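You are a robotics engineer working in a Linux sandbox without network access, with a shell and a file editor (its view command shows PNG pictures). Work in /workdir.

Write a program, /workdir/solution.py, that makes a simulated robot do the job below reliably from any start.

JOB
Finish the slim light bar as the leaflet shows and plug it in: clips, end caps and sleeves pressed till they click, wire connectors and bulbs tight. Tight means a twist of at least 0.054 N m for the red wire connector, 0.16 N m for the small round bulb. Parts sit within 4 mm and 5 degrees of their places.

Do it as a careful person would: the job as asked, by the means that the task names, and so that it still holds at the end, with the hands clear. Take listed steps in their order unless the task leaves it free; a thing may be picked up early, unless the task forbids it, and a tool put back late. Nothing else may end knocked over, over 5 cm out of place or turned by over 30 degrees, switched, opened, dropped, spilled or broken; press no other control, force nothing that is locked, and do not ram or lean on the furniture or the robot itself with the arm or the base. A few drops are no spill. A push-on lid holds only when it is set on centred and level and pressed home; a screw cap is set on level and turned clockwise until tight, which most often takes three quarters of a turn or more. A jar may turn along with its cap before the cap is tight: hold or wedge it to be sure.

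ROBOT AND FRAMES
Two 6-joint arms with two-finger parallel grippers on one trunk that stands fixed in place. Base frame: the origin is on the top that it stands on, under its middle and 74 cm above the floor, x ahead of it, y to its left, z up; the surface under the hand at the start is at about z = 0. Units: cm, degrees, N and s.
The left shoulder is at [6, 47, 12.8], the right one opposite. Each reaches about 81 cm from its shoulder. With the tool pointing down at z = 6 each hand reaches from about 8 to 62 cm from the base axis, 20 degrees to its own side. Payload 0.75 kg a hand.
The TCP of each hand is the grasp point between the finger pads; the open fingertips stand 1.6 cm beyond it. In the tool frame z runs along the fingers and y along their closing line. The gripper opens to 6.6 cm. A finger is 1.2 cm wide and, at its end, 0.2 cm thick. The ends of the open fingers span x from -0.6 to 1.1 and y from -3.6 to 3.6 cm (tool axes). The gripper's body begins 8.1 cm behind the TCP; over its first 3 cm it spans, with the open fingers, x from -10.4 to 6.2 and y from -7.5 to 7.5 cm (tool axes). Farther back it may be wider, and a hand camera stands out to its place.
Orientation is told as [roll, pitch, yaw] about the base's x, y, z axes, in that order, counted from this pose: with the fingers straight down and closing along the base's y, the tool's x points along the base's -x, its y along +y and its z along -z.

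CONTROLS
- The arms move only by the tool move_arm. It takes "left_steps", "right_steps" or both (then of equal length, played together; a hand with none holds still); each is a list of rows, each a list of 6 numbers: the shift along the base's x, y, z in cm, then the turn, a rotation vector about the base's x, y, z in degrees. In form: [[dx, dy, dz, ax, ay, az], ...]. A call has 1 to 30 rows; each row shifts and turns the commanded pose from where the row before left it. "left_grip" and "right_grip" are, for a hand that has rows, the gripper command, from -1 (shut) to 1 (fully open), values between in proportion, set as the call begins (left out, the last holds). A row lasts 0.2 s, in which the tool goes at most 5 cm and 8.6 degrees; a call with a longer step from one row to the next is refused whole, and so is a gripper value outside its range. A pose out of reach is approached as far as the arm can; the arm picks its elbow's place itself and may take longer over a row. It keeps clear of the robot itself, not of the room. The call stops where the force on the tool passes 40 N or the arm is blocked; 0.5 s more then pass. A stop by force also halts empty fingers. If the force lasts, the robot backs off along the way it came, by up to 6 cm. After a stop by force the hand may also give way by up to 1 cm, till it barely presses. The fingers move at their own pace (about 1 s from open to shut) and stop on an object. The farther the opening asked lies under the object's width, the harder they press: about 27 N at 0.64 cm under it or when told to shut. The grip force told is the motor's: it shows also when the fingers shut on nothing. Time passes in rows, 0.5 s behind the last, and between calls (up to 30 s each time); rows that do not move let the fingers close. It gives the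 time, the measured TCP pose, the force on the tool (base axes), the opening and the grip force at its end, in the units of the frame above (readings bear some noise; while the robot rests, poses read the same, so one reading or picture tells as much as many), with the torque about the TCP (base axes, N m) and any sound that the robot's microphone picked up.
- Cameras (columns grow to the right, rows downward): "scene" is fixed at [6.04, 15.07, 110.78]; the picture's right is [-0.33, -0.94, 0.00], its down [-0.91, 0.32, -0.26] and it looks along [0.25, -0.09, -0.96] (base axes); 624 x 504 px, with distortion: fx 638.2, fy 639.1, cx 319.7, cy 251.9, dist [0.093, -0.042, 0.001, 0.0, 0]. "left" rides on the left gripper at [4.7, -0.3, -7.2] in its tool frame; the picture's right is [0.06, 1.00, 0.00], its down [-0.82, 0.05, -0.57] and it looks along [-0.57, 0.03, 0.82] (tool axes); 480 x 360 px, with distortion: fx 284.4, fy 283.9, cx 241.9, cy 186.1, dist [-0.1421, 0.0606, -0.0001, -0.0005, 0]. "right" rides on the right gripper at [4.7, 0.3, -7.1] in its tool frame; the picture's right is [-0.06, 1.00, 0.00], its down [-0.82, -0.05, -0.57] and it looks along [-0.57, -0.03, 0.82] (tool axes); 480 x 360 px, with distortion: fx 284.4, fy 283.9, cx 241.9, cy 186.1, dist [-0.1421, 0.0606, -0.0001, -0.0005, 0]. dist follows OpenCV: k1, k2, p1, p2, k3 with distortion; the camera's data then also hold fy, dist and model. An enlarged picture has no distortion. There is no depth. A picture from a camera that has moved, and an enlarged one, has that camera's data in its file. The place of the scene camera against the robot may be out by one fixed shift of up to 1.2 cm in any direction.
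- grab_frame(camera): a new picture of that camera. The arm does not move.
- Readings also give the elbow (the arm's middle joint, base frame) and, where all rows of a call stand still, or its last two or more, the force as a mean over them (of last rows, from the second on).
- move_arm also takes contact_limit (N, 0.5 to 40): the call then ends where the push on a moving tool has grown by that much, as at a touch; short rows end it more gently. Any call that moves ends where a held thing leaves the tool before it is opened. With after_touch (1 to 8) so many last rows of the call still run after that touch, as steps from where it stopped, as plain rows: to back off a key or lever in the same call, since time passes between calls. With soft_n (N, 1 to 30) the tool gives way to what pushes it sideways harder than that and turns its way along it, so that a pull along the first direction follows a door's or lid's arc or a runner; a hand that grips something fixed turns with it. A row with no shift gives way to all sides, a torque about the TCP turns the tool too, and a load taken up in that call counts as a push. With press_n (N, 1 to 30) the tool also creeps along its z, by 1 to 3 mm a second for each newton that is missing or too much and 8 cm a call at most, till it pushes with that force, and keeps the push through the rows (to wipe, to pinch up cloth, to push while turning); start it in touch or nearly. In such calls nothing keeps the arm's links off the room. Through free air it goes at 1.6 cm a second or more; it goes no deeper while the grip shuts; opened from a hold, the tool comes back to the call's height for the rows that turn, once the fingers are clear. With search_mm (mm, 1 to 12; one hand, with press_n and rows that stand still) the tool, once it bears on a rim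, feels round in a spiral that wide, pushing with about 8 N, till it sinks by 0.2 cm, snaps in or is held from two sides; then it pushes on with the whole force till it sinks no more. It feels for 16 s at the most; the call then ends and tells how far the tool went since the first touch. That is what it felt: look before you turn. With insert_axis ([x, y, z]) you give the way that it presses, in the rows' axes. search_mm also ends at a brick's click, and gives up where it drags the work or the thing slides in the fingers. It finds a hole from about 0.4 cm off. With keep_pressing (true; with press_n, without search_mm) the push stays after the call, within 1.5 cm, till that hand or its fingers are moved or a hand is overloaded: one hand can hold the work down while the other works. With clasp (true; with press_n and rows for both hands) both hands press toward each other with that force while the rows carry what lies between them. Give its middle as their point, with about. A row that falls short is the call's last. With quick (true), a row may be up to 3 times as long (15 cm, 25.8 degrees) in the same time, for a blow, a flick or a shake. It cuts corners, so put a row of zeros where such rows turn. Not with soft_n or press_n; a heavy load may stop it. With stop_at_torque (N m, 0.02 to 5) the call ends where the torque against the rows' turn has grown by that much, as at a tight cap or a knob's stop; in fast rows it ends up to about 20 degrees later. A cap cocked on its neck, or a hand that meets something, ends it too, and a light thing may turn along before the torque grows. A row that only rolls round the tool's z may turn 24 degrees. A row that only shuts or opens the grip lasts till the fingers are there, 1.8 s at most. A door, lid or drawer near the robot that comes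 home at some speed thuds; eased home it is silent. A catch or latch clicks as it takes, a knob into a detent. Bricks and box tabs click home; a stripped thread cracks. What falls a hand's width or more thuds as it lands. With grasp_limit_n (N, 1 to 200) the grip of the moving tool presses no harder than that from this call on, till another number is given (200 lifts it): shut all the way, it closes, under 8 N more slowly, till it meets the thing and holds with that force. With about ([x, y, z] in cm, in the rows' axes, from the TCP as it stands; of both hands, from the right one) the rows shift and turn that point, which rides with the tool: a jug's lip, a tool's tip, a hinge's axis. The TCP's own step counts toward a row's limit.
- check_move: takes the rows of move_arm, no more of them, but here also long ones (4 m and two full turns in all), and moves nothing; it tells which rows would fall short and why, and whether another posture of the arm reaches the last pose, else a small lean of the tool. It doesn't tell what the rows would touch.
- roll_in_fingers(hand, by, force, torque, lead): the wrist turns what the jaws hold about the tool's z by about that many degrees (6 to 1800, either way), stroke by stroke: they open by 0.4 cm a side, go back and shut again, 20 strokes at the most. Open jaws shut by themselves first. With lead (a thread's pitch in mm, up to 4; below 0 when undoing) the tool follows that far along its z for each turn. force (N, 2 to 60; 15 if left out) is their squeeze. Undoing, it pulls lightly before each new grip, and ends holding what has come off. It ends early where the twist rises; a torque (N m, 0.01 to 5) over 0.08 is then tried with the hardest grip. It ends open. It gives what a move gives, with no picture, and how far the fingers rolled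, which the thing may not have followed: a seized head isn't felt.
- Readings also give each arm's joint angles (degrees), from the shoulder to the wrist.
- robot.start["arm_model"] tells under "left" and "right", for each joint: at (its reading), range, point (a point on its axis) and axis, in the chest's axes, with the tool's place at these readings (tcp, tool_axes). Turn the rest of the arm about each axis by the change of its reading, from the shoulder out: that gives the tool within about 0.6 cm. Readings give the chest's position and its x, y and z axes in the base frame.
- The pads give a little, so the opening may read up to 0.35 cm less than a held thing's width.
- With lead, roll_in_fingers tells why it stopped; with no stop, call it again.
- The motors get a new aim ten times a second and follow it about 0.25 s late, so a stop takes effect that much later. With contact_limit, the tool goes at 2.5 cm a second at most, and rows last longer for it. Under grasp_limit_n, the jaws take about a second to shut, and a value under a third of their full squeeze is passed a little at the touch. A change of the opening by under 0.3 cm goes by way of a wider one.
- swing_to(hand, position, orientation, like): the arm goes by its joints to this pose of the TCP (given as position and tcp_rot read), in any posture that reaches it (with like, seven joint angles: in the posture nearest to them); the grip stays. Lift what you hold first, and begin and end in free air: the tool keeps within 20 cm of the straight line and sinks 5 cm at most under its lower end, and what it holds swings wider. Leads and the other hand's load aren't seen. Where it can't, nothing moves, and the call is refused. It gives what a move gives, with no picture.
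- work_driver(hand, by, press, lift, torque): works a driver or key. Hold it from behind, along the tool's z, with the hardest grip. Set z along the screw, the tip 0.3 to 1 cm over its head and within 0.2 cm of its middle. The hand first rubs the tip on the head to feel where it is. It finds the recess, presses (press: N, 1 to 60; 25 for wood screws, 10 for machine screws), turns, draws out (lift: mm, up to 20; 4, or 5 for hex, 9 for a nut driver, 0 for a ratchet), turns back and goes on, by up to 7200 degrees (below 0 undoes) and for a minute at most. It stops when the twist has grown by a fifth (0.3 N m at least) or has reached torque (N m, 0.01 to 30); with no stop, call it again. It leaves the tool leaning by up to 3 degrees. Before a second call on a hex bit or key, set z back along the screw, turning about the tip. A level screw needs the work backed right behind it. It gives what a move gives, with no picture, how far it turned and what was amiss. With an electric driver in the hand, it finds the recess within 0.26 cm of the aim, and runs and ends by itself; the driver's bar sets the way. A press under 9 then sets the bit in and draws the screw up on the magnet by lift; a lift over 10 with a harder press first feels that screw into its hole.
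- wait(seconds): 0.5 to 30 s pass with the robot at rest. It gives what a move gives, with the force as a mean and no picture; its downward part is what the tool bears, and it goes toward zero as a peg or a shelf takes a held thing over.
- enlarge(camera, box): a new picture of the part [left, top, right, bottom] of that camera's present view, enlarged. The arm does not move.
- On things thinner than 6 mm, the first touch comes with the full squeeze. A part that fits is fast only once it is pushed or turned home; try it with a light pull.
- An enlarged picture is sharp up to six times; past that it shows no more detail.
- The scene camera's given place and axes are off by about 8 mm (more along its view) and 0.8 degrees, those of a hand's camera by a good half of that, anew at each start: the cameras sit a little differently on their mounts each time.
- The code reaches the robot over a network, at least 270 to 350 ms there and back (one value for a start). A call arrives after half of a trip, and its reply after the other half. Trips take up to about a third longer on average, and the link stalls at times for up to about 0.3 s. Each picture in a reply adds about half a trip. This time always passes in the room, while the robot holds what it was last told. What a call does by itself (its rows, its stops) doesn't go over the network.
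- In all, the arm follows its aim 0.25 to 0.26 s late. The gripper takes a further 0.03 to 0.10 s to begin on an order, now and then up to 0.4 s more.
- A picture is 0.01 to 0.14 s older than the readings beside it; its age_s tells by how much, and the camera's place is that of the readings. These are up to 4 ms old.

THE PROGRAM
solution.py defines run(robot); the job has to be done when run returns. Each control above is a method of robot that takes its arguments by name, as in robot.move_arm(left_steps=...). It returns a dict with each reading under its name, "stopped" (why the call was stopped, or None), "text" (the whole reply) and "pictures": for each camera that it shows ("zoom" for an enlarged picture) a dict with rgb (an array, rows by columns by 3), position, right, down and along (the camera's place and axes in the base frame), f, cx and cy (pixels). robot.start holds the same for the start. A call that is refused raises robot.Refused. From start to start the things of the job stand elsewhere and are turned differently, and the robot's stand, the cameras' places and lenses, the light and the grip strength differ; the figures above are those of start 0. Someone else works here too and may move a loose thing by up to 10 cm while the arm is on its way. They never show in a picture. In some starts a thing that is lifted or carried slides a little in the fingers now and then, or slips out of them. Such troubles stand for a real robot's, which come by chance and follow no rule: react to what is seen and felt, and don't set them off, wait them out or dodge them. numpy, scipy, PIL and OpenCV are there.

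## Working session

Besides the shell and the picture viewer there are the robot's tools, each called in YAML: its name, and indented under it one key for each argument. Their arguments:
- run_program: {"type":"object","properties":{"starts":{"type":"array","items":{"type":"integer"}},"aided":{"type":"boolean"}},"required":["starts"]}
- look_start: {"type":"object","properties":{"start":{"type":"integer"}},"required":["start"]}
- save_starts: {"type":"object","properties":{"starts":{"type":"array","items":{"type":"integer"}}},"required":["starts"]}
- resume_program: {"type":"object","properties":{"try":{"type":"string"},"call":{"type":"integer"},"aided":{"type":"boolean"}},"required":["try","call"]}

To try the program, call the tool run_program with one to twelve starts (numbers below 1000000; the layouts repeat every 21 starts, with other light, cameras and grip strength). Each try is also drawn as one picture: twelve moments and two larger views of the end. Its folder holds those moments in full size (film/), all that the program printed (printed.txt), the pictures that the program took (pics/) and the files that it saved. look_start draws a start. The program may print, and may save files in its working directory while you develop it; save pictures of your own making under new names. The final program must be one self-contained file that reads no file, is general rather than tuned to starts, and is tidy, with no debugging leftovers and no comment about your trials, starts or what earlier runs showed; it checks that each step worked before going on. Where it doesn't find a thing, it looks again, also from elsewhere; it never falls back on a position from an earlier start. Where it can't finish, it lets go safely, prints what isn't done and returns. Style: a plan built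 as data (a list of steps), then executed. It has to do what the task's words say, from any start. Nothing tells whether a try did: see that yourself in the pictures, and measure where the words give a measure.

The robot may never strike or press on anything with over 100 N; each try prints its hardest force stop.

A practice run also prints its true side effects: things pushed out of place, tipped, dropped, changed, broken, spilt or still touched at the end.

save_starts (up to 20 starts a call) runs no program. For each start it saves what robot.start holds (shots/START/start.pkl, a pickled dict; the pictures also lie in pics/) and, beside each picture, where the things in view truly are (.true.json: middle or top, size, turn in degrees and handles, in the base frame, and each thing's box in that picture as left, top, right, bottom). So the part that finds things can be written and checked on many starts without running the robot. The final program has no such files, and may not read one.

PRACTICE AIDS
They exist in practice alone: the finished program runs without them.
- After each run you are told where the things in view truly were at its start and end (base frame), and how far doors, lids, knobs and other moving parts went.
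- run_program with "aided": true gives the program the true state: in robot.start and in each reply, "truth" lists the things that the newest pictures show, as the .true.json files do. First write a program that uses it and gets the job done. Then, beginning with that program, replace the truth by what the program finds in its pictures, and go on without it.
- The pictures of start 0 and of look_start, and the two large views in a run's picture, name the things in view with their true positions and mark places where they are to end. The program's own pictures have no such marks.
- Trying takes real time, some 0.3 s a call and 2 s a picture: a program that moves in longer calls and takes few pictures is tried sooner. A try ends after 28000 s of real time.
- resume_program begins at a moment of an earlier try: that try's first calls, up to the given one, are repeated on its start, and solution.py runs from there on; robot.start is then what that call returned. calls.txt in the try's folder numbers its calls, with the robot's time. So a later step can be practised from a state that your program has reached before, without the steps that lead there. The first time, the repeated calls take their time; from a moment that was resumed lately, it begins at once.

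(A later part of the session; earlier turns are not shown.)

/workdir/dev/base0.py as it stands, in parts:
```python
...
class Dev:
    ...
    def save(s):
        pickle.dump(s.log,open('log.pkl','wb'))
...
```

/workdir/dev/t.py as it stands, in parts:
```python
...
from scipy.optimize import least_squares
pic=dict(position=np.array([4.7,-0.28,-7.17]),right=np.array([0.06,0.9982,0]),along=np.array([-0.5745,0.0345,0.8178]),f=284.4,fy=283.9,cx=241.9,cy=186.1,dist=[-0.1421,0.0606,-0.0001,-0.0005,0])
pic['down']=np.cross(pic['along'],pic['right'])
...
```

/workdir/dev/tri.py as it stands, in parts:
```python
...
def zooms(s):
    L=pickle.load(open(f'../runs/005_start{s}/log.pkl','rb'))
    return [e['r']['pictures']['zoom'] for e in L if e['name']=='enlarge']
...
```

```bash
cd /workdir/dev && cat > 00_head.py <<'E'
"""Assembles the slim light bar as its leaflet shows, and plugs it in.

Units are cm, degrees and N. Poses are 4 x 4 matrices. The hands' readings are a few degrees off, so
every fine move is measured in the hand's own camera: solid models of the bar, the fingers and the
parts are fitted to the edges in the picture.
"""
import math
from dataclasses import dataclass, field
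from itertools import product

import cv2
import numpy as np
from scipy.optimize import least_squares
from scipy.spatial import ConvexHull
from scipy.spatial.transform import Rotation

cv2.setNumThreads(1)
E
cat > 10_geom.py <<'E'


# ---------------------------------------------------------------- poses

X, Y, Z = np.eye(3)
DOWN = np.diag([-1.0, 1.0, -1.0])  # the tool's axes with the fingers down, closing along y


def turn(vector):
    return cv2.Rodrigues(np.radians(np.asarray(vector, float)))[0]


def turn_of(rotation):
    return Rotation.from_matrix(rotation[:3, :3]).as_rotvec(degrees=True)


def pose(place=(0, 0, 0), rotation=None):
    result = np.eye(4)
    result[:3, 3] = place
    if rotation is not None:
        result[:3, :3] = rotation
    return result


def inverse(frame):
    return pose(-frame[:3, :3].T @ frame[:3, 3], frame[:3, :3].T)


def carry(frame, points):
    return np.asarray(points, float) @ frame[:3, :3].T + frame[:3, 3]


def motion(six):
    """The pose of a shift and a rotation vector."""
    return pose(six[:3], turn(six[3:]))


def six_of(frame):
    return np.r_[frame[:3, 3], turn_of(frame)]


def shifted(frame, by):
    return pose(by) @ frame


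def turned(frame, vector, about=None):
    """The frame turned about base axes through a point, by default its own origin."""
    about = frame[:3, 3] if about is None else np.asarray(about, float)
    return pose(about) @ pose(rotation=turn(vector)) @ pose(-about) @ frame


def adjoint(frame):
    """Maps a small motion told in the frame's own axes to the same motion told outside it."""
    rotation, place = frame[:3, :3], frame[:3, 3]
    lever = np.cross(place, rotation.T).T * math.pi / 180
    return np.block([[rotation, lever], [np.zeros((3, 3)), rotation]])


def length(vector):
    return float(np.linalg.norm(vector))


def unit(vectors):
    vectors = np.asarray(vectors, float)
    return vectors / np.maximum(np.linalg.norm(vectors, axis=-1, keepdims=True), 1e-9)


def angle_between(a, b):
    return math.degrees(math.acos(np.clip(unit(a) @ unit(b), -1, 1)))


def aligning(a, b):
    """The smallest rotation vector that takes direction a to direction b."""
    return unit(np.cross(a, b)) * angle_between(a, b)


def heading(vector):
    return math.degrees(math.atan2(vector[1], vector[0]))


def wrapped(angle, period=360):
    return (angle + period / 2) % period - period / 2
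E
cat > 20_solids.py <<'E'


# ---------------------------------------------------------------- solid models

def line_points(a, b, step):
    count = int(np.clip(length(b - a) / step, 2, 400))
    share = (np.arange(count)[:, None] + 0.5) / count
    return a + share * (b - a), np.tile(unit(b - a), (count, 1))


def circle_points(centre, u, v, radius, step):
    count = int(np.clip(2 * math.pi * radius / step, 8, 300))
    angle = np.arange(count)[:, None] * 2 * math.pi / count
    return centre + radius * (np.cos(angle) * u + np.sin(angle) * v), np.cos(angle) * v - np.sin(angle) * u


class Solid:
    """A convex body. It hides what lies behind it and shows edges, each with the weight given."""

    def __init__(self, corners, weight=1.0):
        self.corners = np.asarray(corners, float)
        self.weight = weight
        self.hull = ConvexHull(self.corners)
        self.planes = np.unique(self.hull.equations.round(6), axis=0)
        self.centre = self.corners.mean(0)
        self.radius = np.linalg.norm(self.corners - self.centre, axis=1).max()

    def hides(self, points, eye, margin=-0.015):
        rays = eye - points
        near = np.linalg.norm(np.cross(self.centre - points, unit(rays)), axis=1) < self.radius + max(margin, 0)
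        depth = points[near] @ self.planes[:, :3].T + self.planes[:, 3] - margin
        rate = rays[near] @ self.planes[:, :3].T
        share = -depth / np.where(np.abs(rate) < 1e-9, 1e-9, rate)
        enter = np.where(rate < 0, share, 0).max(1, initial=0)
        leave = np.where(rate >= 0, share, 1).min(1, initial=1)
        near[near] = enter < leave
        return near

    def edges(self, eye, step):
        """Yields points, tangents and whether they lie on the body's outline as seen from the eye."""
        faces = self.hull.equations
        front = faces[:, :3] @ eye + faces[:, 3] > 0
        for i, neighbours in enumerate(self.hull.neighbors):
            for k, j in enumerate(neighbours):
                if j > i and (front[i] or front[j]) and faces[i, :3] @ faces[j, :3] < 0.95:
                    a, b = self.corners[np.delete(self.hull.simplices[i], k)]
                    yield *line_points(a, b, step), front[i] != front[j]


def box(x, y, z, weight=1.0):
    return Solid(list(product(x, y, z)), weight)


class Round(Solid):
    """A cylinder or cone that stands along z."""

    def __init__(self, x, y, z, radius, top_radius=None, weight=1.0, rims=(True, True)):
        self.ends = np.array([[x, y, z[0]], [x, y, z[1]]], float)
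        self.radii = (radius, top_radius or radius)
        self.rims = rims
        ring = np.array([turn(Z * a)[:, 0] for a in range(0, 360, 15)])
        super().__init__(np.vstack([e + r * ring for e, r in zip(self.ends, self.radii)]), weight)

    def edges(self, eye, step):
        height = self.ends[1, 2] - self.ends[0, 2]
        slope = (self.radii[0] - self.radii[1]) / height
        offset = eye - self.ends[0]
        limit = self.radii[0] - slope * offset[2]
        for end, radius, shown, side in zip(self.ends, self.radii, self.rims, (-1, 1)):
            if shown:
                points, tangents = circle_points(end, X, Y, radius, step)
                wall = unit(points - end) @ offset > limit
                face = side * (eye - end)[2] > 0
                yield points[wall != face], tangents[wall != face], True
                yield points[wall & face], tangents[wall & face], False
        if abs(limit) < length(offset[:2]):
            spread = math.degrees(math.acos(limit / length(offset[:2])))
            for side in (-spread, spread):
                out = turn(Z * (heading(offset) + side))[:, 0]
                yield *line_points(self.ends[0] + self.radii[0] * out, self.ends[1] + self.radii[1] * out, step), True


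class Ball(Solid):
    def __init__(self, centre, radius, weight=1.0):
        grid = [turn(Z * a) @ turn(Y * b)[:, 2] for a in range(0, 360, 30) for b in range(0, 181, 30)]
        super().__init__(np.asarray(centre) + radius * np.array(grid), weight)
        self.centre, self.radius = np.asarray(centre, float), radius

    def edges(self, eye, step):
        way = unit(eye - self.centre)
        sine = self.radius / length(eye - self.centre)
        u = unit(np.cross(way, (0.3, 0.8, 0.1)))
        yield *circle_points(self.centre + way * self.radius * sine, u, np.cross(way, u),
                             self.radius * math.sqrt(1 - sine ** 2), step), True


class Mark:
    """A line on a surface, such as the rim of a hole: a level circle, or a chain of corners."""

    def __init__(self, corners, radius=None, weight=1.0):
        self.corners, self.radius, self.weight = np.array(corners, float), radius, weight
        self.centre = self.corners.mean(0)

    def hides(self, points, eye, margin=0):
        return np.zeros(len(points), bool)

    def edges(self, eye, step):
        if self.radius:
            yield *circle_points(self.centre, X, Y, self.radius, step), False
        for a, b in zip(self.corners, self.corners[1:]):
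            yield *line_points(a, b, step), False


def rectangle(x, y, z, weight=1.0):
    return Mark([(x[i], y[j], z) for i, j in ((0, 0), (0, 1), (1, 1), (1, 0), (0, 0))], weight=weight)


def placed(solids, frame=None):
    """A model: a list of solids, each with the pose of the frame that it is told in."""
    return [(solid, np.eye(4) if frame is None else frame) for solid in solids]


def moved(model, frame):
    return [(solid, frame @ own) for solid, own in model]


def hidden(model, points, eye, margin=-0.015):
    result = np.zeros(len(points), bool)
    for solid, frame in model:
        back = inverse(frame)
        result |= solid.hides(carry(back, points), carry(back, eye), margin)
    return result
E
cat > 30_fit.py <<'E'


# ---------------------------------------------------------------- pictures and edge fitting

class Picture:
    """A camera picture. Points are told in the camera's axes: right, down, along."""

    def __init__(self, data):
        self.rgb = np.asarray(data["rgb"], np.float32)
        self.size = np.array(self.rgb.shape[1::-1])
        self.focus = np.array([data["f"], data.get("fy", data["f"])])
        self.centre = np.array([data["cx"], data["cy"]]) - PIXEL_ORIGIN
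        self.dist = np.array(data.get("dist", np.zeros(5)), float)
        axes = np.column_stack([data["right"], data["down"], data["along"]])
        self.told = pose(data["position"], Rotation.from_matrix(axes).as_matrix())
        self.smooth = cv2.GaussianBlur(self.rgb, (0, 0), 0.7)
        self.screens = []  # a model of what stands before this camera: fingers, a held part
        self.fields = {}

    def project(self, points):
        x, y = np.moveaxis(points[..., :2] / np.maximum(points[..., 2:], 0.5), -1, 0)
        k1, k2, p1, p2, k3 = self.dist
        r2 = np.minimum(x * x + y * y, 2.0)
        gain = 1 + r2 * (k1 + r2 * (k2 + r2 * k3))
        bent = np.stack([x * gain + 2 * p1 * x * y + p2 * (r2 + 2 * x * x),
                         y * gain + 2 * p2 * x * y + p1 * (r2 + 2 * y * y)], -1)
        return bent * self.focus + self.centre

    def rays(self, pixels):
        flat = (np.asarray(pixels, float).reshape(-1, 1, 2) - self.centre) / self.focus
        flat = cv2.undistortPoints(flat, np.eye(3), self.dist).reshape(-1, 2)
        return np.c_[flat, np.ones(len(flat))]

    def shows(self, points, border=3):
        pixels = self.project(points)
        return (points[..., 2] > 1) & np.all((pixels > border) & (pixels < self.size - 1 - border), -1)

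    def directions(self, blur):
        """Edge directions as doubled angles, so that texture cancels out when they are blurred."""
        if 0 not in self.fields:
            gx, gy = (cv2.Sobel(self.smooth, cv2.CV_32F, *d) / 8 for d in ((1, 0), (0, 1)))
            level = cv2.GaussianBlur(self.rgb.mean(2), (0, 0), 2) + 25
            power = (gx * gx + gy * gy).sum(2) + (0.045 * level) ** 2
            self.fields[0] = np.dstack([(gx * gx - gy * gy).sum(2), 2 * (gx * gy).sum(2)]) / power[..., None]
        if blur not in self.fields:
            self.fields[blur] = cv2.GaussianBlur(self.fields[0], (0, 0), blur) * math.hypot(1, blur / 1.5)
        return self.fields[blur]


def sampled(image, pixels):
    return cv2.remap(image, pixels.astype(np.float32), None, cv2.INTER_LINEAR, borderMode=cv2.BORDER_REPLICATE)


class Outline:
    """The edges of a model that one picture shows, as points with tangents in the model's frame."""

    def __init__(self, picture, model, in_camera, others=(), spacing=4, border=3):
        self.picture = picture
        eye = inverse(in_camera)[:3, 3]
        rows = [np.zeros((0, 12))]
        for solid, frame in model:
            if solid.weight > 0:
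                own_eye = carry(inverse(frame), eye)
                reach = np.clip(length(own_eye - solid.centre), 4, abs(own_eye[2]) + 10)
                for points, tangents, outer in solid.edges(own_eye, spacing * reach / picture.focus[0]):
                    points = carry(frame, points)
                    rows.append(np.c_[points, tangents @ frame[:3, :3].T, points - carry(frame, solid.centre),
                                      np.tile([outer, solid.weight, len(rows)], (len(points), 1))])
        rows = np.vstack(rows)
        rows = rows[picture.shows(carry(in_camera, rows[:, :3]), border)]
        rows = rows[~hidden(picture.screens, carry(in_camera, rows[:, :3]), np.zeros(3), 0.05)]
        rows = rows[~hidden(model, rows[:, :3], eye)]
        rows = rows[~hidden(others, rows[:, :3], eye)]
        self.points, self.tangents, self.outward = rows[:, :3], rows[:, 3:6], rows[:, 6:9]
        self.outer = rows[:, 9] > 0
        self.edge = rows[:, 11].astype(int)
        self.weights = rows[:, 10] / np.sqrt(1 + np.bincount(self.edge)[self.edge] / 25)

    def linearised(self, in_camera, basis):
        """Pixels, outward edge normals, and how the pixels move with each column of the basis."""
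        def at(points):
            return self.picture.project(carry(in_camera, points))
        pixels = at(self.points)
        normals = unit(at(self.points + 0.01 * self.tangents) - pixels) @ np.array([[0, 1], [-1, 0]])
        normals *= np.where(((at(self.points + 0.01 * unit(self.outward)) - pixels) * normals).sum(1) < 0, -1, 1)[:, None]
        rates = [(at(self.points + 1e-3 * (b[:3] + np.cross(np.radians(b[3:]), self.points))) - pixels) * 1e3
                 for b in basis.T]
        return pixels, normals, np.stack(rates, -1)

    def nearest_edges(self, pixels, normals, reach, colour=None):
        """For each point, the distance along its normal to the likeliest edge, and that edge's strength."""
        steps = np.arange(-2.5 * reach - 2, 2.5 * reach + 2.1, 0.5)
        line = pixels[:, None] + steps[None, :, None] * normals[:, None]
        side = normals[:, None, ::-1] * (1.2, -1.2)
        profile = sum(sampled(self.picture.smooth, line + k * side) for k in (-1, 0, 1)) / 3
        slope = np.linalg.norm(profile[:, 2:] - profile[:, :-2], axis=2)
        before, here, after = slope[:, :-2], slope[:, 1:-1], slope[:, 2:]
        place = steps[2:-2] + 0.25 * (after - before) / np.maximum(2 * here - before - after, 1e-3)
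        strength = here ** 2 / (here ** 2 + (0.045 * (profile[:, 2:-2].mean(2) + 25)) ** 2)
        strength *= (here >= before) & (here > after)
        if colour is not None:
            mask = colour(self.picture)
            inside, outside = (sampled(mask, line[:, 2:-2] + k * normals[:, None]) for k in (-2.5, 2.5))
            strength *= np.where(self.outer[:, None], 0.15 + 0.85 * inside * (1 - 0.7 * outside), 0.3 + 0.7 * inside)
        best = (strength * np.exp(-0.5 * np.minimum(np.abs(place / reach), 9) ** 2)).argmax(1)
        rows = np.arange(len(pixels))
        return np.clip(place[rows, best], steps[0], steps[-1]), strength[rows, best]


@dataclass
class Fit:
    frame: np.ndarray  # the model's pose
    quality: float  # the share of its edges that were found
    support: float  # the same as a weighted count
    information: np.ndarray  # what the edges tell of a small motion in the model's frame
    strain: float = 0.0  # how far it lies from the guess, in standard deviations


def refine(sights, model, guess, basis, start, reaches, others=(), colour=None):
    """Pulls the model onto the nearest edges. The pose is guess @ motion(basis @ x), x about 1 in size."""
    x = np.array(start, float)
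    for index, reach in enumerate(reaches):
        frame = guess @ motion(basis @ x)
        if index % 3 == 0:
            around = moved(others, inverse(frame))
            outlines = [Outline(picture, model, inverse(camera) @ frame, around) for picture, camera in sights]
        parts = []
        for outline, (_, camera) in zip(outlines, sights):
            if len(outline.points):
                pixels, normals, rates = outline.linearised(inverse(camera) @ frame, np.eye(6))
                offsets, strengths = outline.nearest_edges(pixels, normals, reach, colour)
                parts.append(np.c_[np.einsum("ni,nik->nk", normals, rates), offsets, strengths, outline.weights])
        if not parts:
            return Fit(guess, 0, 0, np.zeros((6, 6)))
        parts = np.vstack(parts)
        slopes, offsets, strengths, weights = parts[:, :6], parts[:, 6], parts[:, 7], parts[:, 8]
        rates, step = slopes @ basis, np.zeros(len(x))
        for _ in range(4):
            trust = 0.5 * weights * strengths / (1 + ((offsets - rates @ step) / (0.8 * reach)) ** 2) ** 2
            normal = rates.T @ (rates * trust[:, None]) + np.eye(len(x))
            step = np.linalg.solve(normal, rates.T @ (trust * offsets) - x)
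        x += step
    support = float(weights @ (strengths * np.exp(-0.5 * (offsets - rates @ step) ** 2)))
    return Fit(guess @ motion(basis @ x), support / weights.sum(), support, slopes.T @ (slopes * trust[:, None]),
               length(x))


def search(sights, model, guess, basis, others=(), count=3):
    """Tries many poses against blurred edges, ever finer, and gives the best few that differ."""
    random = np.random.default_rng(0)
    views = []
    for picture, camera in sights:
        outline = Outline(picture, model, inverse(camera) @ guess, moved(others, inverse(guess)), border=-10)
        if len(outline.points):
            pick = random.choice(len(outline.points), 250, p=outline.weights / outline.weights.sum())
            pixels, normals, rates = (a[pick] for a in outline.linearised(inverse(camera) @ guess, basis))
            doubled = np.c_[normals[:, 0] ** 2 - normals[:, 1] ** 2, 2 * normals.prod(1)]
            views.append((picture, pixels, rates, doubled))
    if not views:
        return []
    rates = np.vstack([view[2].reshape(-1, basis.shape[1]) for view in views])
    power, axes = np.linalg.eigh(rates.T @ rates / len(rates))
    spread = np.sqrt(np.maximum(power, 1e-9))  # pixels for each unit of x, along these axes
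    xs = random.normal(size=(4000, len(power))) * 1.2
    blur = float(np.clip(round(spread.max() / 4), 2, 6))
    while True:
        score = -0.002 * (xs ** 2).sum(1)
        for picture, pixels, rates, doubled in views:
            spots = pixels + (xs @ rates.reshape(-1, len(power)).T).reshape(len(xs), -1, 2)
            score += np.einsum("hnk,nk->h", sampled(picture.directions(blur), spots), doubled) / len(pixels)
        best = []
        for x in xs[np.argsort(-score)[:300]]:
            if len(best) < 25 and all(length((x - b) @ axes * spread) > 0.7 * blur for b in best):
                best.append(x)
        if blur < 1.5:
            return best[:count]
        noise = random.normal(size=(len(best), 1500 // len(best), len(power))) * np.minimum(0.6 * blur / spread, 0.6)
        noise[:, 0] = 0
        xs = (np.array(best)[:, None] + noise @ axes.T).reshape(-1, len(power))
        blur = round(blur * 0.7, 1)


def fit_model(sights, model, guess, basis, others=(), colour=None, count=3):
    """Finds the model near the guess. Each sight is a picture with its camera's pose."""
    starts = [np.zeros(basis.shape[1])] + (search(sights, model, guess, basis, others, count) if count else [])
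    fits = [refine(sights, model, guess, basis, x, (3, 2.5, 2, 1.5, 1.2, 1), others, colour) for x in starts]
    best = max(fits, key=lambda fit: fit.quality - 0.002 * fit.strain ** 2)
    x = np.linalg.lstsq(basis, six_of(inverse(guess) @ best.frame), rcond=None)[0]
    return refine(sights, model, guess, basis, x, (1.5, 1, 1), others, colour)
E
cat > 40_models.py <<'E'


# ---------------------------------------------------------------- the kit and the fingers

PIXEL_ORIGIN = 0.0
# The bar's frame lies on the table under the channel's middle; y runs along it, away from the outlet.
BOARD_TOP, PLINTH_TOP, PLATE_TOP, SOCKET_TOP, OUTLET_TOP = 0.92, 1.97, 2.22, 7.92, 6.28
SOCKETS = (17.25, 5.75, -5.75, -17.25)
SEATS = (0.0, -21.3)
WIRES = (11.5, -11.5)
ENDS = (24.2, -24.2)
OUTLET = -31.55
RINGS = (2.2, 10.5, 18.8, 27.1)


def span(middle, half):
    return middle - half, middle + half


BOARD = [box(span(0.5, 15), span(-2, 38), (0, BOARD_TOP)),
         *(Round(10, y, (BOARD_TOP, 2.2), 1.95) for y in RINGS),
         *(Mark([(10, y, 2.2)], 1.4) for y in RINGS)]
FRAME = [box(span(0, 3.4), (-35, 26.25), (BOARD_TOP, PLINTH_TOP)),
         box(span(0, 2.68), span(OUTLET, 2.68), (PLINTH_TOP, 6.18)),
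         rectangle(span(0, 1.81), span(OUTLET, 1.81), OUTLET_TOP, 2),
         Mark([(-1.05, OUTLET, OUTLET_TOP)], 0.25, 2),
         *(rectangle(span(0, 0.38), span(OUTLET + y, 0.11), OUTLET_TOP, 2) for y in (-0.635, 0.635)),
         *(Round(0, y, (PLATE_TOP, SOCKET_TOP), 1.7, weight=2) for y in SOCKETS),
         *(Mark([(0, y, SOCKET_TOP)], 1.38, 2) for y in SOCKETS)]
CHANNEL = [rectangle(span(0, 2.53), span(0, 25.05), PLATE_TOP, 0.5),
           *(box(span(x, 0.05), span(0, 23.05), (PLATE_TOP, 2.97), 0) for x in (-2.53, 2.53)),
           *(Round(x, y, (PLATE_TOP, 3.3), 0.28) for x in (-1.7, 1.7) for y in ENDS),
           *(box(span(x, 0.125), span(y, 1.02), (PLATE_TOP, 2.6)) for x in (-1.33, 1.33) for y in SEATS),
           *(box(span(x, 0.35), span(y + d, 0.125), (PLATE_TOP, 2.6))
             for x in (-0.85, 0.85) for y in SEATS for d in (-0.9, 0.9))]

FINGER_CORNERS = np.array([(0.75, 0, 1.6), (0.75, 0.14, 1.6), (-0.25, 0, 1.6), (-0.25, 0.14, 1.6),
                           (1.95, 0.43, -3.9), (1.95, 2.2, -3.9), (-2.25, 0.5, -3.9), (-2.25, 2.2, -3.9)])
FINGERS = {side: Solid(FINGER_CORNERS * (1, side, 1)) for side in (-1, 1)}
KNUCKLES = {side: box((-3, 2.75), (0.45 * side, 3.6 * side), (-6.2, -4.2), 0) for side in (-1, 1)}


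def fingers(gap):
    """The fingers in the tool's frame."""
    return [(part[side], pose((0, side * gap / 2, 0))) for side in (-1, 1) for part in (FINGERS, KNUCKLES)]
E
cat > dv.py <<'E'
import os,glob,pickle,time,json,sys
os.environ['OMP_NUM_THREADS']='1';os.environ['OPENBLAS_NUM_THREADS']='1'
for _f in sorted(glob.glob('/workdir/dev/[0-9][0-9]_*.py')): exec(compile(open(_f).read(),_f,'exec'))
from PIL import Image
np.set_printoptions(precision=2, suppress=True, linewidth=200)
def rpy(a): return Rotation.from_euler('xyz',a,degrees=True).as_matrix()@DOWN
def overlay(pic,items,scale=2,gamma=0.8):
    im=(255*(pic.rgb/255)**gamma).astype(np.uint8); im=cv2.resize(im,None,fx=scale,fy=scale,interpolation=cv2.INTER_CUBIC)
    for model,T,col in items:
        o=Outline(pic,model,T,spacing=3)
        for u,v in pic.project(carry(T,o.points)): cv2.circle(im,(int(((u+.5)*scale-.5)*16),int(((v+.5)*scale-.5)*16)),14,col,-1,cv2.LINE_AA,4)
    return im
def sheet(ims,cols,out='/workdir/pics/a.png',labels=None):
    h=max(i.shape[0] for i in ims);w=max(i.shape[1] for i in ims); rows=(len(ims)+cols-1)//cols
    W=np.zeros((h*rows,w*cols,3),np.uint8)
    for k,i in enumerate(ims):
        i=np.ascontiguousarray(i.astype(np.uint8))
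        if labels: cv2.putText(i,str(labels[k]),(4,16),0,0.5,(255,255,0),1,cv2.LINE_AA)
        W[k//cols*h:k//cols*h+i.shape[0],k%cols*w:k%cols*w+i.shape[1]]=i
    Image.fromarray(W).save(out)
E
cat > t1.py <<'E'
exec(open('dv.py').read())
OFF={0:0,3:10,4:0,17:-5}
def mount(h):
    s=1 if h=='left' else -1
    r=np.array([0.06*s,0.9982,0]); a=unit([-0.5745,0.0345*s,0.8178]); r=unit(r-a*(r@a))
    return pose((4.7,-0.28*s,-7.17),np.c_[r,np.cross(a,r),a])
M=placed(BOARD+FRAME+CHANNEL)
if __name__=='__main__':
  s=int(sys.argv[1])
  L=pickle.load(open(f'../runs/006_start{s}/log.pkl','rb')); bar=pose((35.8,-1.5+OFF[s],0)); out=[]; ims=[]
  for h in('left','right'):
    E=[e for e in L if e['name']=='grab_frame' and e['kw']['camera']==h][5:]
    for k,e in enumerate(E):
        pic=Picture(e['r']['pictures'][h]); pic.screens=moved(fingers(6.6),inverse(mount(h)))
        tool=pose(e['last'][h+'_position'],rpy(e['last'][h+'_tcp_rot']))
        t0=time.time(); B=adjoint(inverse(bar)@tool)@np.diag([.5,.5,.5,2.5,2.5,2.5])
        f=fit_model([(pic,pic.told)],M,bar,B)
        if f.quality<0.5: f2=fit_model([(pic,pic.told)],M,f.frame,B*0.5); f=f2 if f2.quality>f.quality else f
        cam=bar@inverse(f.frame)@pic.told; true=cam@inverse(mount(h))
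        print(h,k,'q%.2f'%f.quality,true[:3,3]-tool[:3,3],turn_of(true@inverse(tool)),np.array(e['last'][h+'_joint angles']),'%.1f'%(time.time()-t0))
        out.append(dict(h=h,k=k,cam=cam,q=f.quality,last=e['last'],cmd=e['cmd'][h],told=pic.told,bar=bar))
        if k%12==0 and len(ims)<6: 
            a=overlay(pic,[(M,inverse(cam)@bar,(255,0,0))]); ims.append(a)
  pickle.dump(out,open(f'cal{s}.pkl','wb')); sheet(ims[:2]+ims[4:6],2)
E
python3 t1.py 0 | awk 'NR<=24 || (NR>46 && NR<=70)'
```

```text
left 0 q0.76 [ 0.22 -0.1   0.34] [ 0.44 -0.88 -0.48] [ 61.   33.3   0.   38.4   0.  108.   61.4] 0.4
left 1 q0.78 [ 0.22 -0.13  0.33] [ 0.48 -0.85 -0.46] [ 61.   35.8   0.   30.9   0.  113.1  61.5] 0.4
left 2 q0.75 [ 0.22 -0.14  0.32] [ 0.58 -0.94 -0.56] [ 60.9  35.6   0.   37.8   0.  108.3  61.4] 0.3
left 3 q0.70 [ 0.15 -0.21  0.31] [ 0.88 -0.98 -0.64] [47.6 12.7  0.  84.5  0.5 84.  32.2] 0.3
left 4 q0.75 [ 0.15 -0.18  0.28] [ 0.54 -1.09 -0.68] [54.2 20.6  0.  67.4  0.5 91.7 34.7] 0.3
left 5 q0.75 [0.01 0.04 0.46] [ 0.8  -1.08 -0.39] [ 80.2 -22.2   0.  128.  -33.3  36.2 120.1] 0.4
left 6 q0.64 [ 0.11 -0.08  0.39] [ 1.43 -0.46 -0.67] [ 52.7  25.2   0.   62.5  -1.6  93.3 146.2] 0.4
left 7 q0.64 [ 0.23 -0.06  0.42] [ 1.28 -0.18 -0.6 ] [ 51.5  25.1   0.   68.2  -1.2  89.1 135.2] 0.4
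left 8 q0.71 [ 0.22 -0.11  0.31] [ 0.83 -1.   -0.71] [55.4 24.5  0.  62.5 -0.4 94.5 69.9] 0.5
left 9 q0.71 [ 0.24 -0.13  0.32] [ 0.84 -0.88 -0.64] [54.7 24.5  0.  60.5 -0.4 95.1 69. ] 0.4
left 10 q0.71 [ 0.21 -0.14  0.3 ] [ 0.96 -0.85 -0.61] [55.4 24.5  0.  61.8 -0.4 94.7 69.6] 0.3
left 11 q0.71 [ 0.19 -0.07  0.38] [ 0.77 -0.86 -0.64] [43.9  4.4  0.  93.6  4.  80.5 38. ] 0.3
left 12 q0.78 [ 0.03 -0.16  0.3 ] [ 0.06 -1.07 -0.36] [ 60.2  42.1   0.   29.9   0.9 108.2  17.2] 0.3
left 13 q0.67 [ 0.16 -0.19  0.27] [ 0.92 -1.03 -0.67] [50.5 16.9  0.  78.   0.2 86.5 49.3] 0.3
left 14 q0.64 [0.29 0.02 0.4 ] [ 1.65 -0.   -0.38] [ 48.5  18.3   0.   72.2  -1.1  89.8 131.7] 0.3
left 15 q0.67 [ 0.13 -0.02  0.28] [-0.04 -0.92 -0.21] [ 37.2  18.2   0.   70.5  21.8  91.7 -19.6] 0.3
left 16 q0.69 [ 0.16 -0.17  0.28] [ 0.63 -1.03 -0.57] [57.9 36.9  0.  46.9  0.1 95.7 50.6] 0.3
left 17 q0.67 [ 0.2  -0.1   0.29] [ 0.4  -0.91 -0.69] [57.7 36.9  0.  49.9  0.1 94.5 50.5] 0.3
left 18 q0.68 [ 0.18 -0.17  0.26] [ 0.55 -1.01 -0.57] [57.8 37.6  0.  45.6  0.1 96.6 50.5] 0.3
left 19 q0.69 [ 0.13 -0.14  0.25] [ 0.63 -1.21 -0.79] [51.6 16.2  0.  82.5  0.5 82.7 36.1] 0.3
left 20 q0.72 [ 0.15 -0.12  0.32] [ 0.52 -1.09 -0.57] [52.  20.1  0.  67.2  0.5 92.4 38.1] 0.3
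left 21 q0.71 [ 0.22 -0.24  0.29] [ 1.03 -0.89 -0.83] [56.2 27.7  0.  62.6 -6.3 99.4 65.8] 0.3
left 22 q0.72 [ 0.2  -0.13  0.3 ] [ 0.6  -0.96 -0.7 ] [57.9 23.4  0.  66.3  0.  91.6 49.4] 0.3
left 23 q0.69 [ 0.07 -0.12  0.21] [ 0.17 -1.37 -0.71] [57.2 31.8  0.  57.5  0.5 90.6 31. ] 0.3
right 0 q0.76 [-0.36  0.04  0.58] [2.34 1.06 1.45] [56.  17.9  0.  63.8  0.3 97.9 37.5] 0.4
right 1 q0.77 [-0.39  0.06  0.58] [2.27 0.96 1.55] [ 56.   18.6   0.   59.9   0.3 101.2  37.5] 0.4
right 2 q0.77 [-0.37  0.07  0.57] [2.23 0.99 1.43] [56.  18.6  0.  62.7  0.3 98.5 37.5] 0.4
right 3 q0.68 [-0.44  0.21  0.47] [1.97 0.31 0.76] [46.8 14.1  0.  85.6  0.3 81.5 34.5] 0.3
right 4 q0.61 [-0.33  0.34  0.81] [0.97 0.43 0.52] [ 37.    2.4   0.  103.8   0.3  75.1  19.9] 0.3
right 5 q0.74 [-0.56  0.04  0.52] [1.7  1.87 1.58] [ 70.9  23.    0.   61.7 -15.1  93.   86.1] 0.4
right 6 q0.74 [-0.16  0.02  0.62] [2.4  1.3  1.43] [56.8 29.4  0.  52.8  0.8 98.  -7.8] 0.4
right 7 q0.73 [-0.36  0.1   0.49] [2.36 0.72 0.97] [51.3 19.9  0.  75.9  0.7 85.9 25.6] 0.3
right 8 q0.70 [-0.51  0.18  0.43] [2.13 0.26 0.98] [50.6 19.7  0.  78.5  0.1 82.2 48.5] 0.4
right 9 q0.70 [-0.52  0.15  0.46] [2.27 0.22 1.01] [49.7 19.8  0.  77.6  0.1 82.3 47.9] 0.3
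right 10 q0.69 [-0.52  0.17  0.43] [2.18 0.26 0.98] [50.3 19.8  0.  78.4  0.1 82.2 48.5] 0.3
right 11 q0.70 [-0.44  0.29  0.38] [2.4  0.91 1.24] [ 51.   37.9   0.   47.1   4.2 108.9  90.6] 0.3
right 12 q0.57 [-0.27  0.73  0.35] [-0.06  0.52 -0.94] [ 43.4   8.    0.   86.2  -1.   87.8 135.6] 0.3
right 13 q0.72 [-0.36  0.13  0.52] [2.22 1.08 1.14] [54.  22.7  0.  69.7  0.2 87.3 48.1] 0.3
right 14 q0.73 [-0.29  0.07  0.58] [2.31 1.03 1.53] [ 57.   38.7   0.   41.2   0.6 100.3  22.4] 0.3
right 15 q0.60 [-0.34  0.12  0.87] [ 2.35 -0.53 -0.16] [28.7  8.9  0.  97.3 13.1 80.1 65.5] 0.3
right 16 q0.75 [-0.42  0.07  0.49] [2.29 0.66 1.31] [54.6 24.9  0.  61.7  0.6 93.1 36.4] 0.4
right 17 q0.74 [-0.5   0.1   0.45] [2.23 0.39 1.26] [54.1 24.9  0.  63.5  0.6 92.6 35.6] 0.3
right 18 q0.75 [-0.48  0.09  0.47] [2.31 0.5  1.32] [54.5 25.1  0.  61.3  0.6 93.3 35.9] 0.3
right 19 q0.70 [-0.43  0.14  0.57] [2.28 0.72 1.17] [49.9 12.6  0.  77.6  0.3 91.1 41. ] 0.3
right 20 q0.56 [-0.34  0.38  0.46] [2.27 0.63 1.16] [ 43.8  12.5   0.   76.5  -0.9  92.3 135.7] 0.4
right 21 q0.74 [-0.42  0.12  0.51] [2.28 1.04 1.38] [56.  33.4  0.  51.  -0.4 97.4 56. ] 0.5
right 22 q0.67 [-0.58  0.25  0.46] [2.18 0.1  0.81] [43.2  5.3  0.  92.5 -0.2 83.5 58.7] 0.3
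right 23 q0.57 [-0.52  0.34  0.41] [2.13 0.51 1.09] [ 50.6  17.7   0.   82.7  -0.9  80.2 111. ] 0.3
```

View /workdir/pics/a.png

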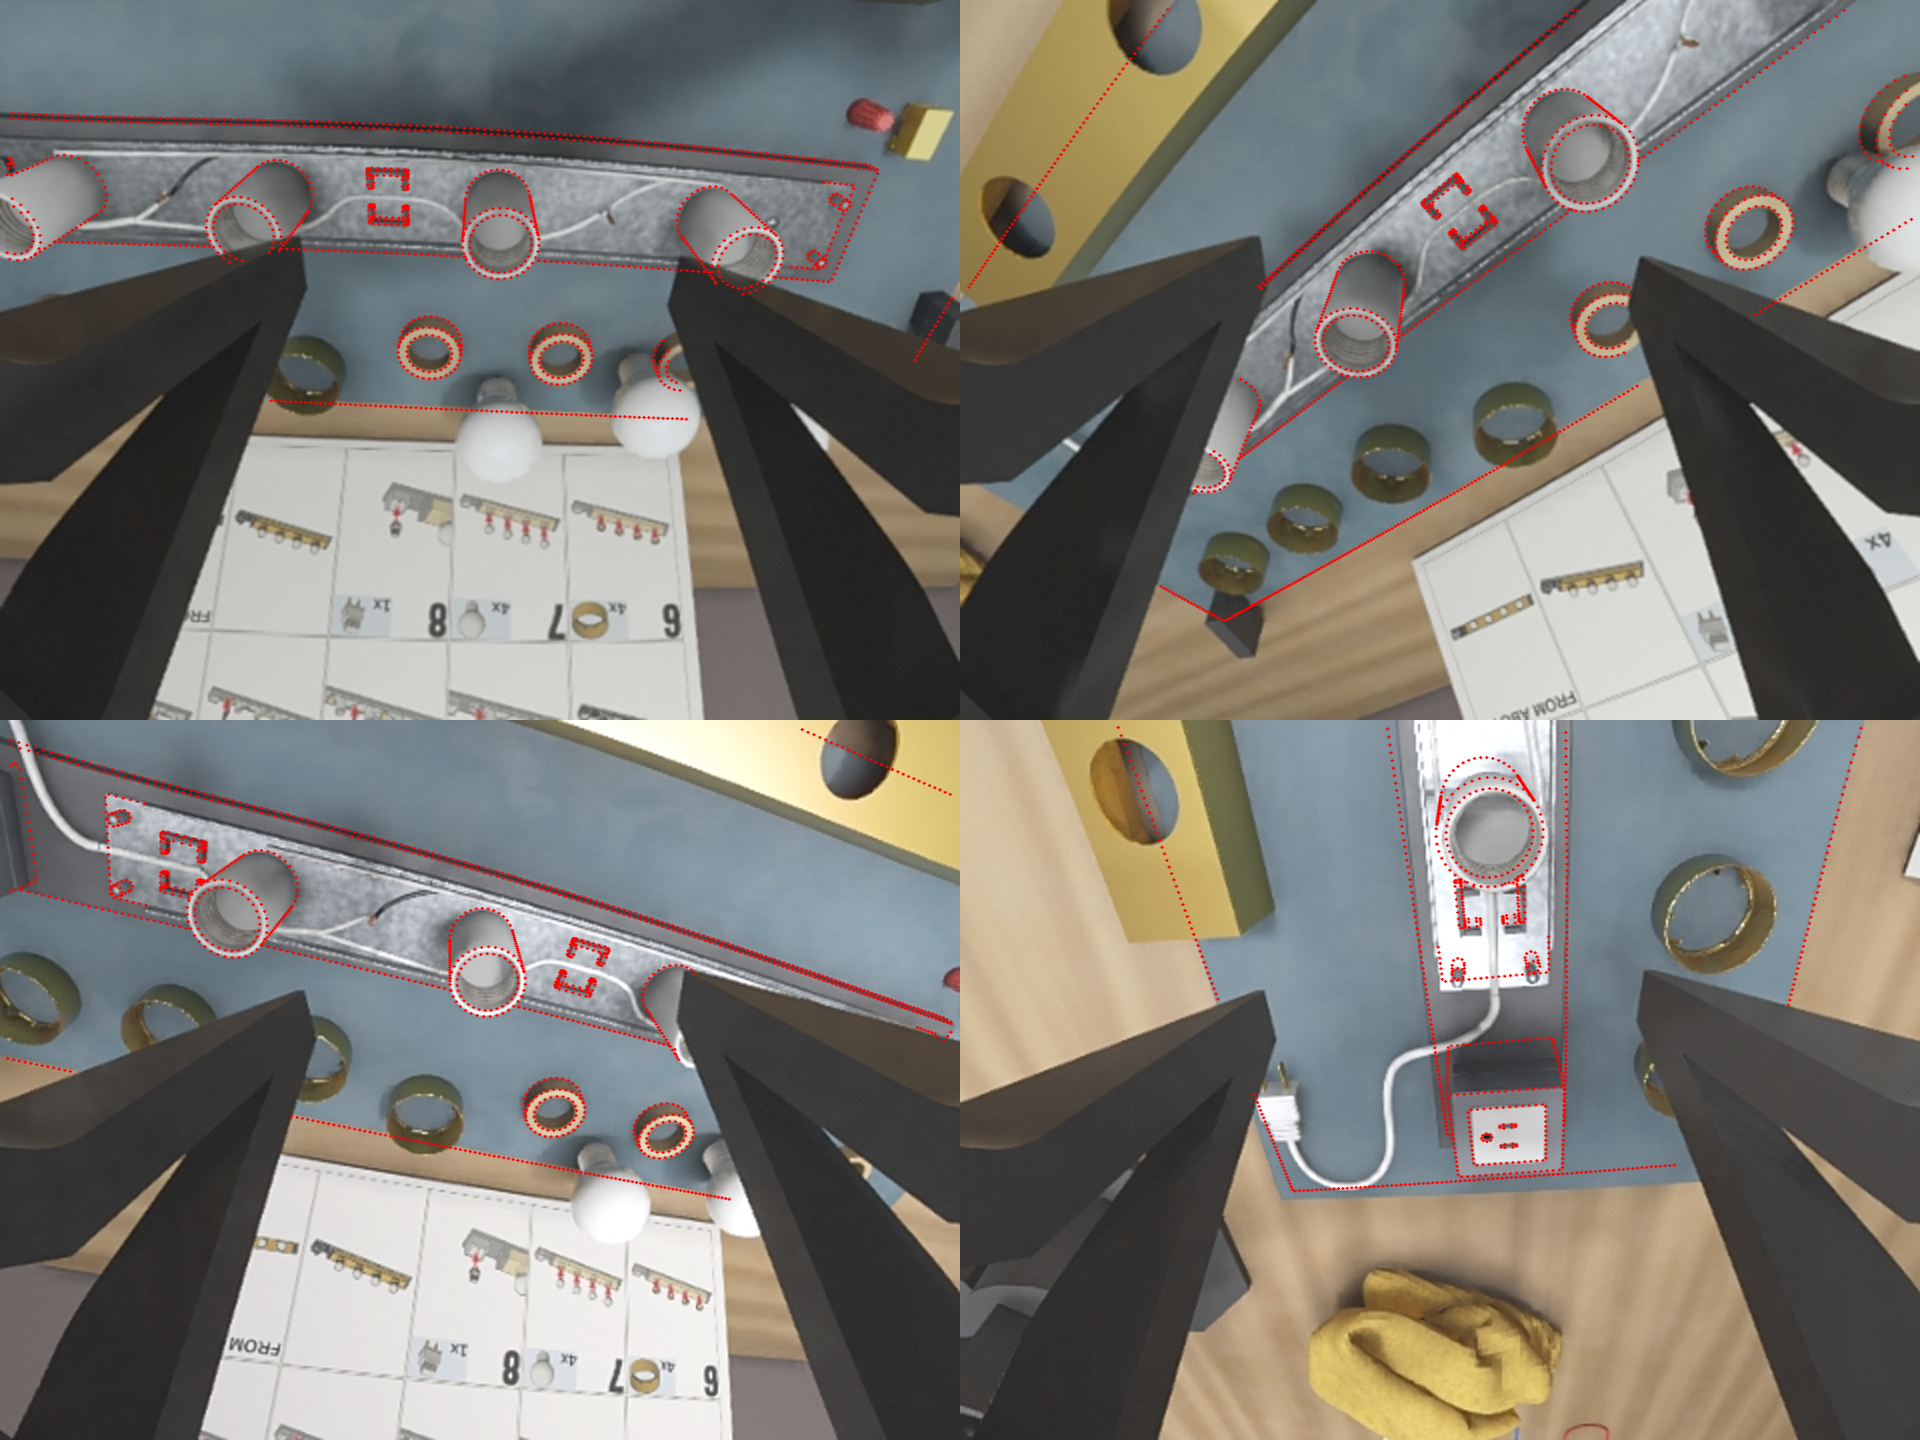

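```bash
cd /workdir/dev && (python3 t1.py 3 >/dev/null & python3 t1.py 4 > /dev/null; python3 t1.py 17 >/dev/null; wait) && cat > ba.py <<'E'
exec(open('dv.py').read())
def rawpts(model,eye,steps):
    out=[]
    for (s,fr),st in zip(model,steps):
        if s.weight>0:
            for k,(p,t,o) in enumerate(s.edges(carry(inverse(fr),eye),st)): out.append(carry(fr,p))
    return np.vstack(out)
def bundle(build,par,groups,free=None,iters=4,fixed=(),colour=None,basis=None,verbose=True):
    """groups: list of [sights, frame]; each gets its own pose"""
    from scipy.spatial import cKDTree
    names=[n for n in par if n not in fixed]
    for it in range(iters):
        M=build(par); Ms=[build({**par,n:par[n]+0.01}) for n in names]
        H=np.eye(len(names))*4.; g=np.zeros(len(names)); qs=[]
        for G in groups:
            sights,frame=G[:2]; B=np.diag([.3,.3,.3,1.5,1.5,1.5]) if len(G)<3 else G[2]
            f=refine(sights,M,frame,B,np.zeros(B.shape[1]),(2,1.5,1),colour=colour); G[1]=frame=f.frame; qs.append(f.quality)
            A=[];W=[];r=[]
            for pic,cam in sights:
                T=inverse(cam)@frame; o=Outline(pic,M,T)
                if not len(o.points): continue
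                px,nm,rt=o.linearised(T,B); rch=1.5 if pic.focus[0]<1000 else 2.5
                off,st=o.nearest_edges(px,nm,rch,colour); eye=inverse(T)[:3,3]
                cols=[]
                for M2 in Ms:
                    col=np.zeros(len(px))
                    for (s,fr),(s2,fr2) in zip(M,M2):
                        if s.weight==0 or (np.allclose(s.corners,s2.corners) and getattr(s,'radius',0)==getattr(s2,'radius',0) and np.allclose(fr,fr2)): continue
                        idx=np.where(np.linalg.norm(o.points-o.outward-carry(fr,s.centre),axis=1)<1e-6)[0] if 1 else 0
                        if not len(idx): continue
                        def dense(s,fr):
                            E=list(s.edges(carry(inverse(fr),eye),0.02)); return carry(fr,np.vstack([e[0] for e in E])),np.vstack([e[1] for e in E])@fr[:3,:3].T
                        res=[]
                        for ss,ff in((s,fr),(s2,fr2)):
                            P,D=dense(ss,ff); d,j=cKDTree(np.c_[P,np.abs(D)*0.3]).query(np.c_[o.points[idx],np.abs(o.tangents[idx])*0.3]); Q=P[j]+D[j]*((o.points[idx]-P[j])*D[j]).sum(1)[:,None]
                            res.append((Q,np.linalg.norm(Q-o.points[idx],axis=1)))
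                        ok=res[0][1]<0.006
                        col[idx]+=ok*np.clip(((pic.project(carry(T,res[1][0]))-pic.project(carry(T,res[0][0])))*nm[idx]).sum(1)/0.01,-300,300)
                    cols.append(col)
                A.append(np.c_[np.einsum('ni,nik->nk',nm,rt),np.array(cols).T]); r.append(off); W.append(0.5*o.weights*st/(1+(off/rch)**2)**2)
            if not A: continue
            A=np.vstack(A);r=np.concatenate(r);W=np.concatenate(W); k=B.shape[1]
            N=A.T@(A*W[:,None]); b=A.T@(W*r); Ni=np.linalg.inv(N[:k,:k]+np.eye(k))
            H+=N[k:,k:]-N[k:,:k]@Ni@N[:k,k:]; g+=b[k:]-N[k:,:k]@Ni@b[:k]
        d=np.linalg.solve(H,g)
        for n,v in zip(names,d): par[n]+=v
        sd=np.sqrt(np.diag(np.linalg.inv(H)))
        if verbose: print('q %.3f'%np.mean(qs),'maxstep %.3f'%np.abs(d).max())
    print(' '.join('%s=%.3f(%.0f)'%(n,par[n],s*1000) for n,s in zip(names,sd)))
    return par
E
cat > t2.py <<'E'
exec(open('ba.py').read())
exec(open('t1.py').read().split("if __name__")[0].split('\n',1)[1])
par=dict(bx0=-14.5,bx1=15.5,by0=-40,by1=36,bt=0.92,rx=10,ry=2.2,rp=8.3,rt=2.2,ro=1.95,ri=1.4,pw=3.4,p0=-35,p1=26.25,pt=1.97,ow=2.68,oy=-31.55,ot=6.18,fw=1.81,ft=6.28,gx=-1.05,gr=.25,sl=.38,sw=.11,sp=.635,sr=1.7,si=1.38,st=7.92,plt=2.22,plw=2.53,pll=25.05,gx2=1.7,gy=24.2,gt=3.3,gr2=.28,cx=1.455,ci=1.2,cy=1.02,cyi=.775,ct=2.6,ce=0.5,c2=-21.3,s1=17.25,s2=5.75)
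def build(p):
    globals().update({'_'+k:v for k,v in p.items()}); S=(_s1,_s2,-_s2,-_s1)
    return placed([box((_bx0,_bx1),(_by0,_by1),(0,_bt)),*(Round(_rx,_ry+i*_rp,(_bt,_rt),_ro) for i in range(4)),*(Mark([(_rx,_ry+i*_rp,_rt+1e-3)],_ri) for i in range(4)),
     box(span(0,_pw),(_p0,_p1),(_bt,_pt)),box(span(0,_ow),span(_oy,_ow),(_pt,_ot)),rectangle(span(0,_fw),span(_oy,_fw),_ft,2),Mark([(_gx,_oy,_ft)],_gr,2),
     *(rectangle(span(0,_sl),span(_oy+y,_sw),_ft,2) for y in(-_sp,_sp)),*(Round(0,y,(_plt,_st),_sr,weight=2) for y in S),*(Mark([(0,y,_st)],_si,2) for y in S),
     rectangle(span(0,_plw),span(0,_pll),_plt,.5),*(box(span(x,0.05),span(0,23.05),(_plt,2.97),0) for x in(-2.53,2.53)),*(Round(x,y,(_plt,_gt),_gr2) for x in(-_gx2,_gx2) for y in(_gy,-_gy)),
     *(box((s*_ci,s*_cx),span(y,_cy),(_plt,_ct)) for s in(-1,1) for y in(0,_c2)),*(box((s*_ce,s*_ci),(y+t*_cyi,y+t*_cy),(_plt,_ct)) for s in(-1,1) for t in(-1,1) for y in(0,_c2))])
groups=[]
for s in (0,3,4,17):
    L=pickle.load(open(f'../runs/006_start{s}/log.pkl','rb'))
    E={h:[e for e in L if e['name']=='grab_frame' and e['kw']['camera']==h][5:] for h in('left','right')}
    for c in pickle.load(open(f'cal{s}.pkl','rb')):
        if c['q']>0.6 and c['k']%4==s%4:
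            pic=Picture(E[c['h']][c['k']]['r']['pictures'][c['h']]); pic.screens=moved(fingers(6.0),inverse(mount(c['h']))); groups.append([[(pic,c['cam'])],c['bar']])
for s,o in {2:-5,15:5,8:0,6:0}.items():
    L=pickle.load(open(f'../runs/005_start{s}/log.pkl','rb'))
    pics=[Picture(e['r']['pictures']['zoom']) for e in L if e['name']=='enlarge'][:5]; full=Picture([e for e in L if e['name']=='grab_frame'][0]['r']['pictures']['scene'])
    bar=pose((35.8,-1.5+o,0)); B=adjoint(inverse(bar)@full.told)@np.diag([.8,.8,1,.6,.6,.6])
    f=fit_model([(full,full.told)],M,bar,B); sights=[(p,p.told) for p in pics]
    f2=fit_model(sights,M,f.frame,np.diag([.15,.15,.15,.1,.2,.1])); print(s,f.quality,f2.quality,six_of(inverse(bar)@f.frame),six_of(inverse(bar)@f2.frame))
    if f2.quality>0.3: groups.append([sights,f2.frame])
print(len(groups))
bundle(build,par,groups,iters=4,fixed=('s1','bt'))
E
time python3 t2.py
```

```text
2 0.8130861732207548 0.596476678457347 [ 0.51  1.32  1.01  0.63  0.04 -0.1 ] [ 0.45  1.26  0.94  0.67  0.38 -0.14]
15 0.704732722984324 0.41447270089233 [ 1.86 -0.29  0.58  0.29 -0.62 -0.63] [ 1.89 -0.34  0.56  0.19 -0.59 -0.69]
8 0.47924119629175754 0.2197660797017818 [-1.29 -1.68 -0.8  -0.67  0.63  0.4 ] [-1.26 -1.91 -0.76 -0.88  0.46  0.27]
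6 0.6771463746997223 0.512483381589761 [-0.15 -1.57  2.23 -0.47 -0.25 -0.53] [-0.15 -1.71  2.   -0.54 -0.47 -0.56]
83
q 0.684 maxstep 0.098
q 0.738 maxstep 0.051
q 0.760 maxstep 0.039
q 0.764 maxstep 0.029
bx0=-14.485(9) bx1=15.395(6) by0=-39.874(9) by1=35.900(12) rx=9.985(3) ry=2.193(4) rp=8.301(3) rt=2.288(5) ro=1.892(2) ri=1.357(3) pw=3.377(1) p0=-34.905(8) p1=26.176(5) pt=2.087(4) ow=2.642(3) oy=-31.456(5) ot=6.156(14) fw=1.785(3) ft=6.237(9) gx=-1.007(11) gr=0.237(8) sl=0.357(10) sw=0.111(6) sp=0.627(6) sr=1.684(1) si=1.477(1) st=7.898(5) plt=2.339(4) plw=2.528(5) pll=24.980(5) gx2=1.699(3) gy=24.150(3) gt=3.316(9) gr2=0.294(2) cx=1.487(2) ci=1.237(2) cy=1.029(2) cyi=0.763(2) ct=2.771(5) ce=0.514(3) c2=-21.211(3) s2=5.751(1)
real	2m5.067s
user	2m3.106s
sys	0m1.291s
```

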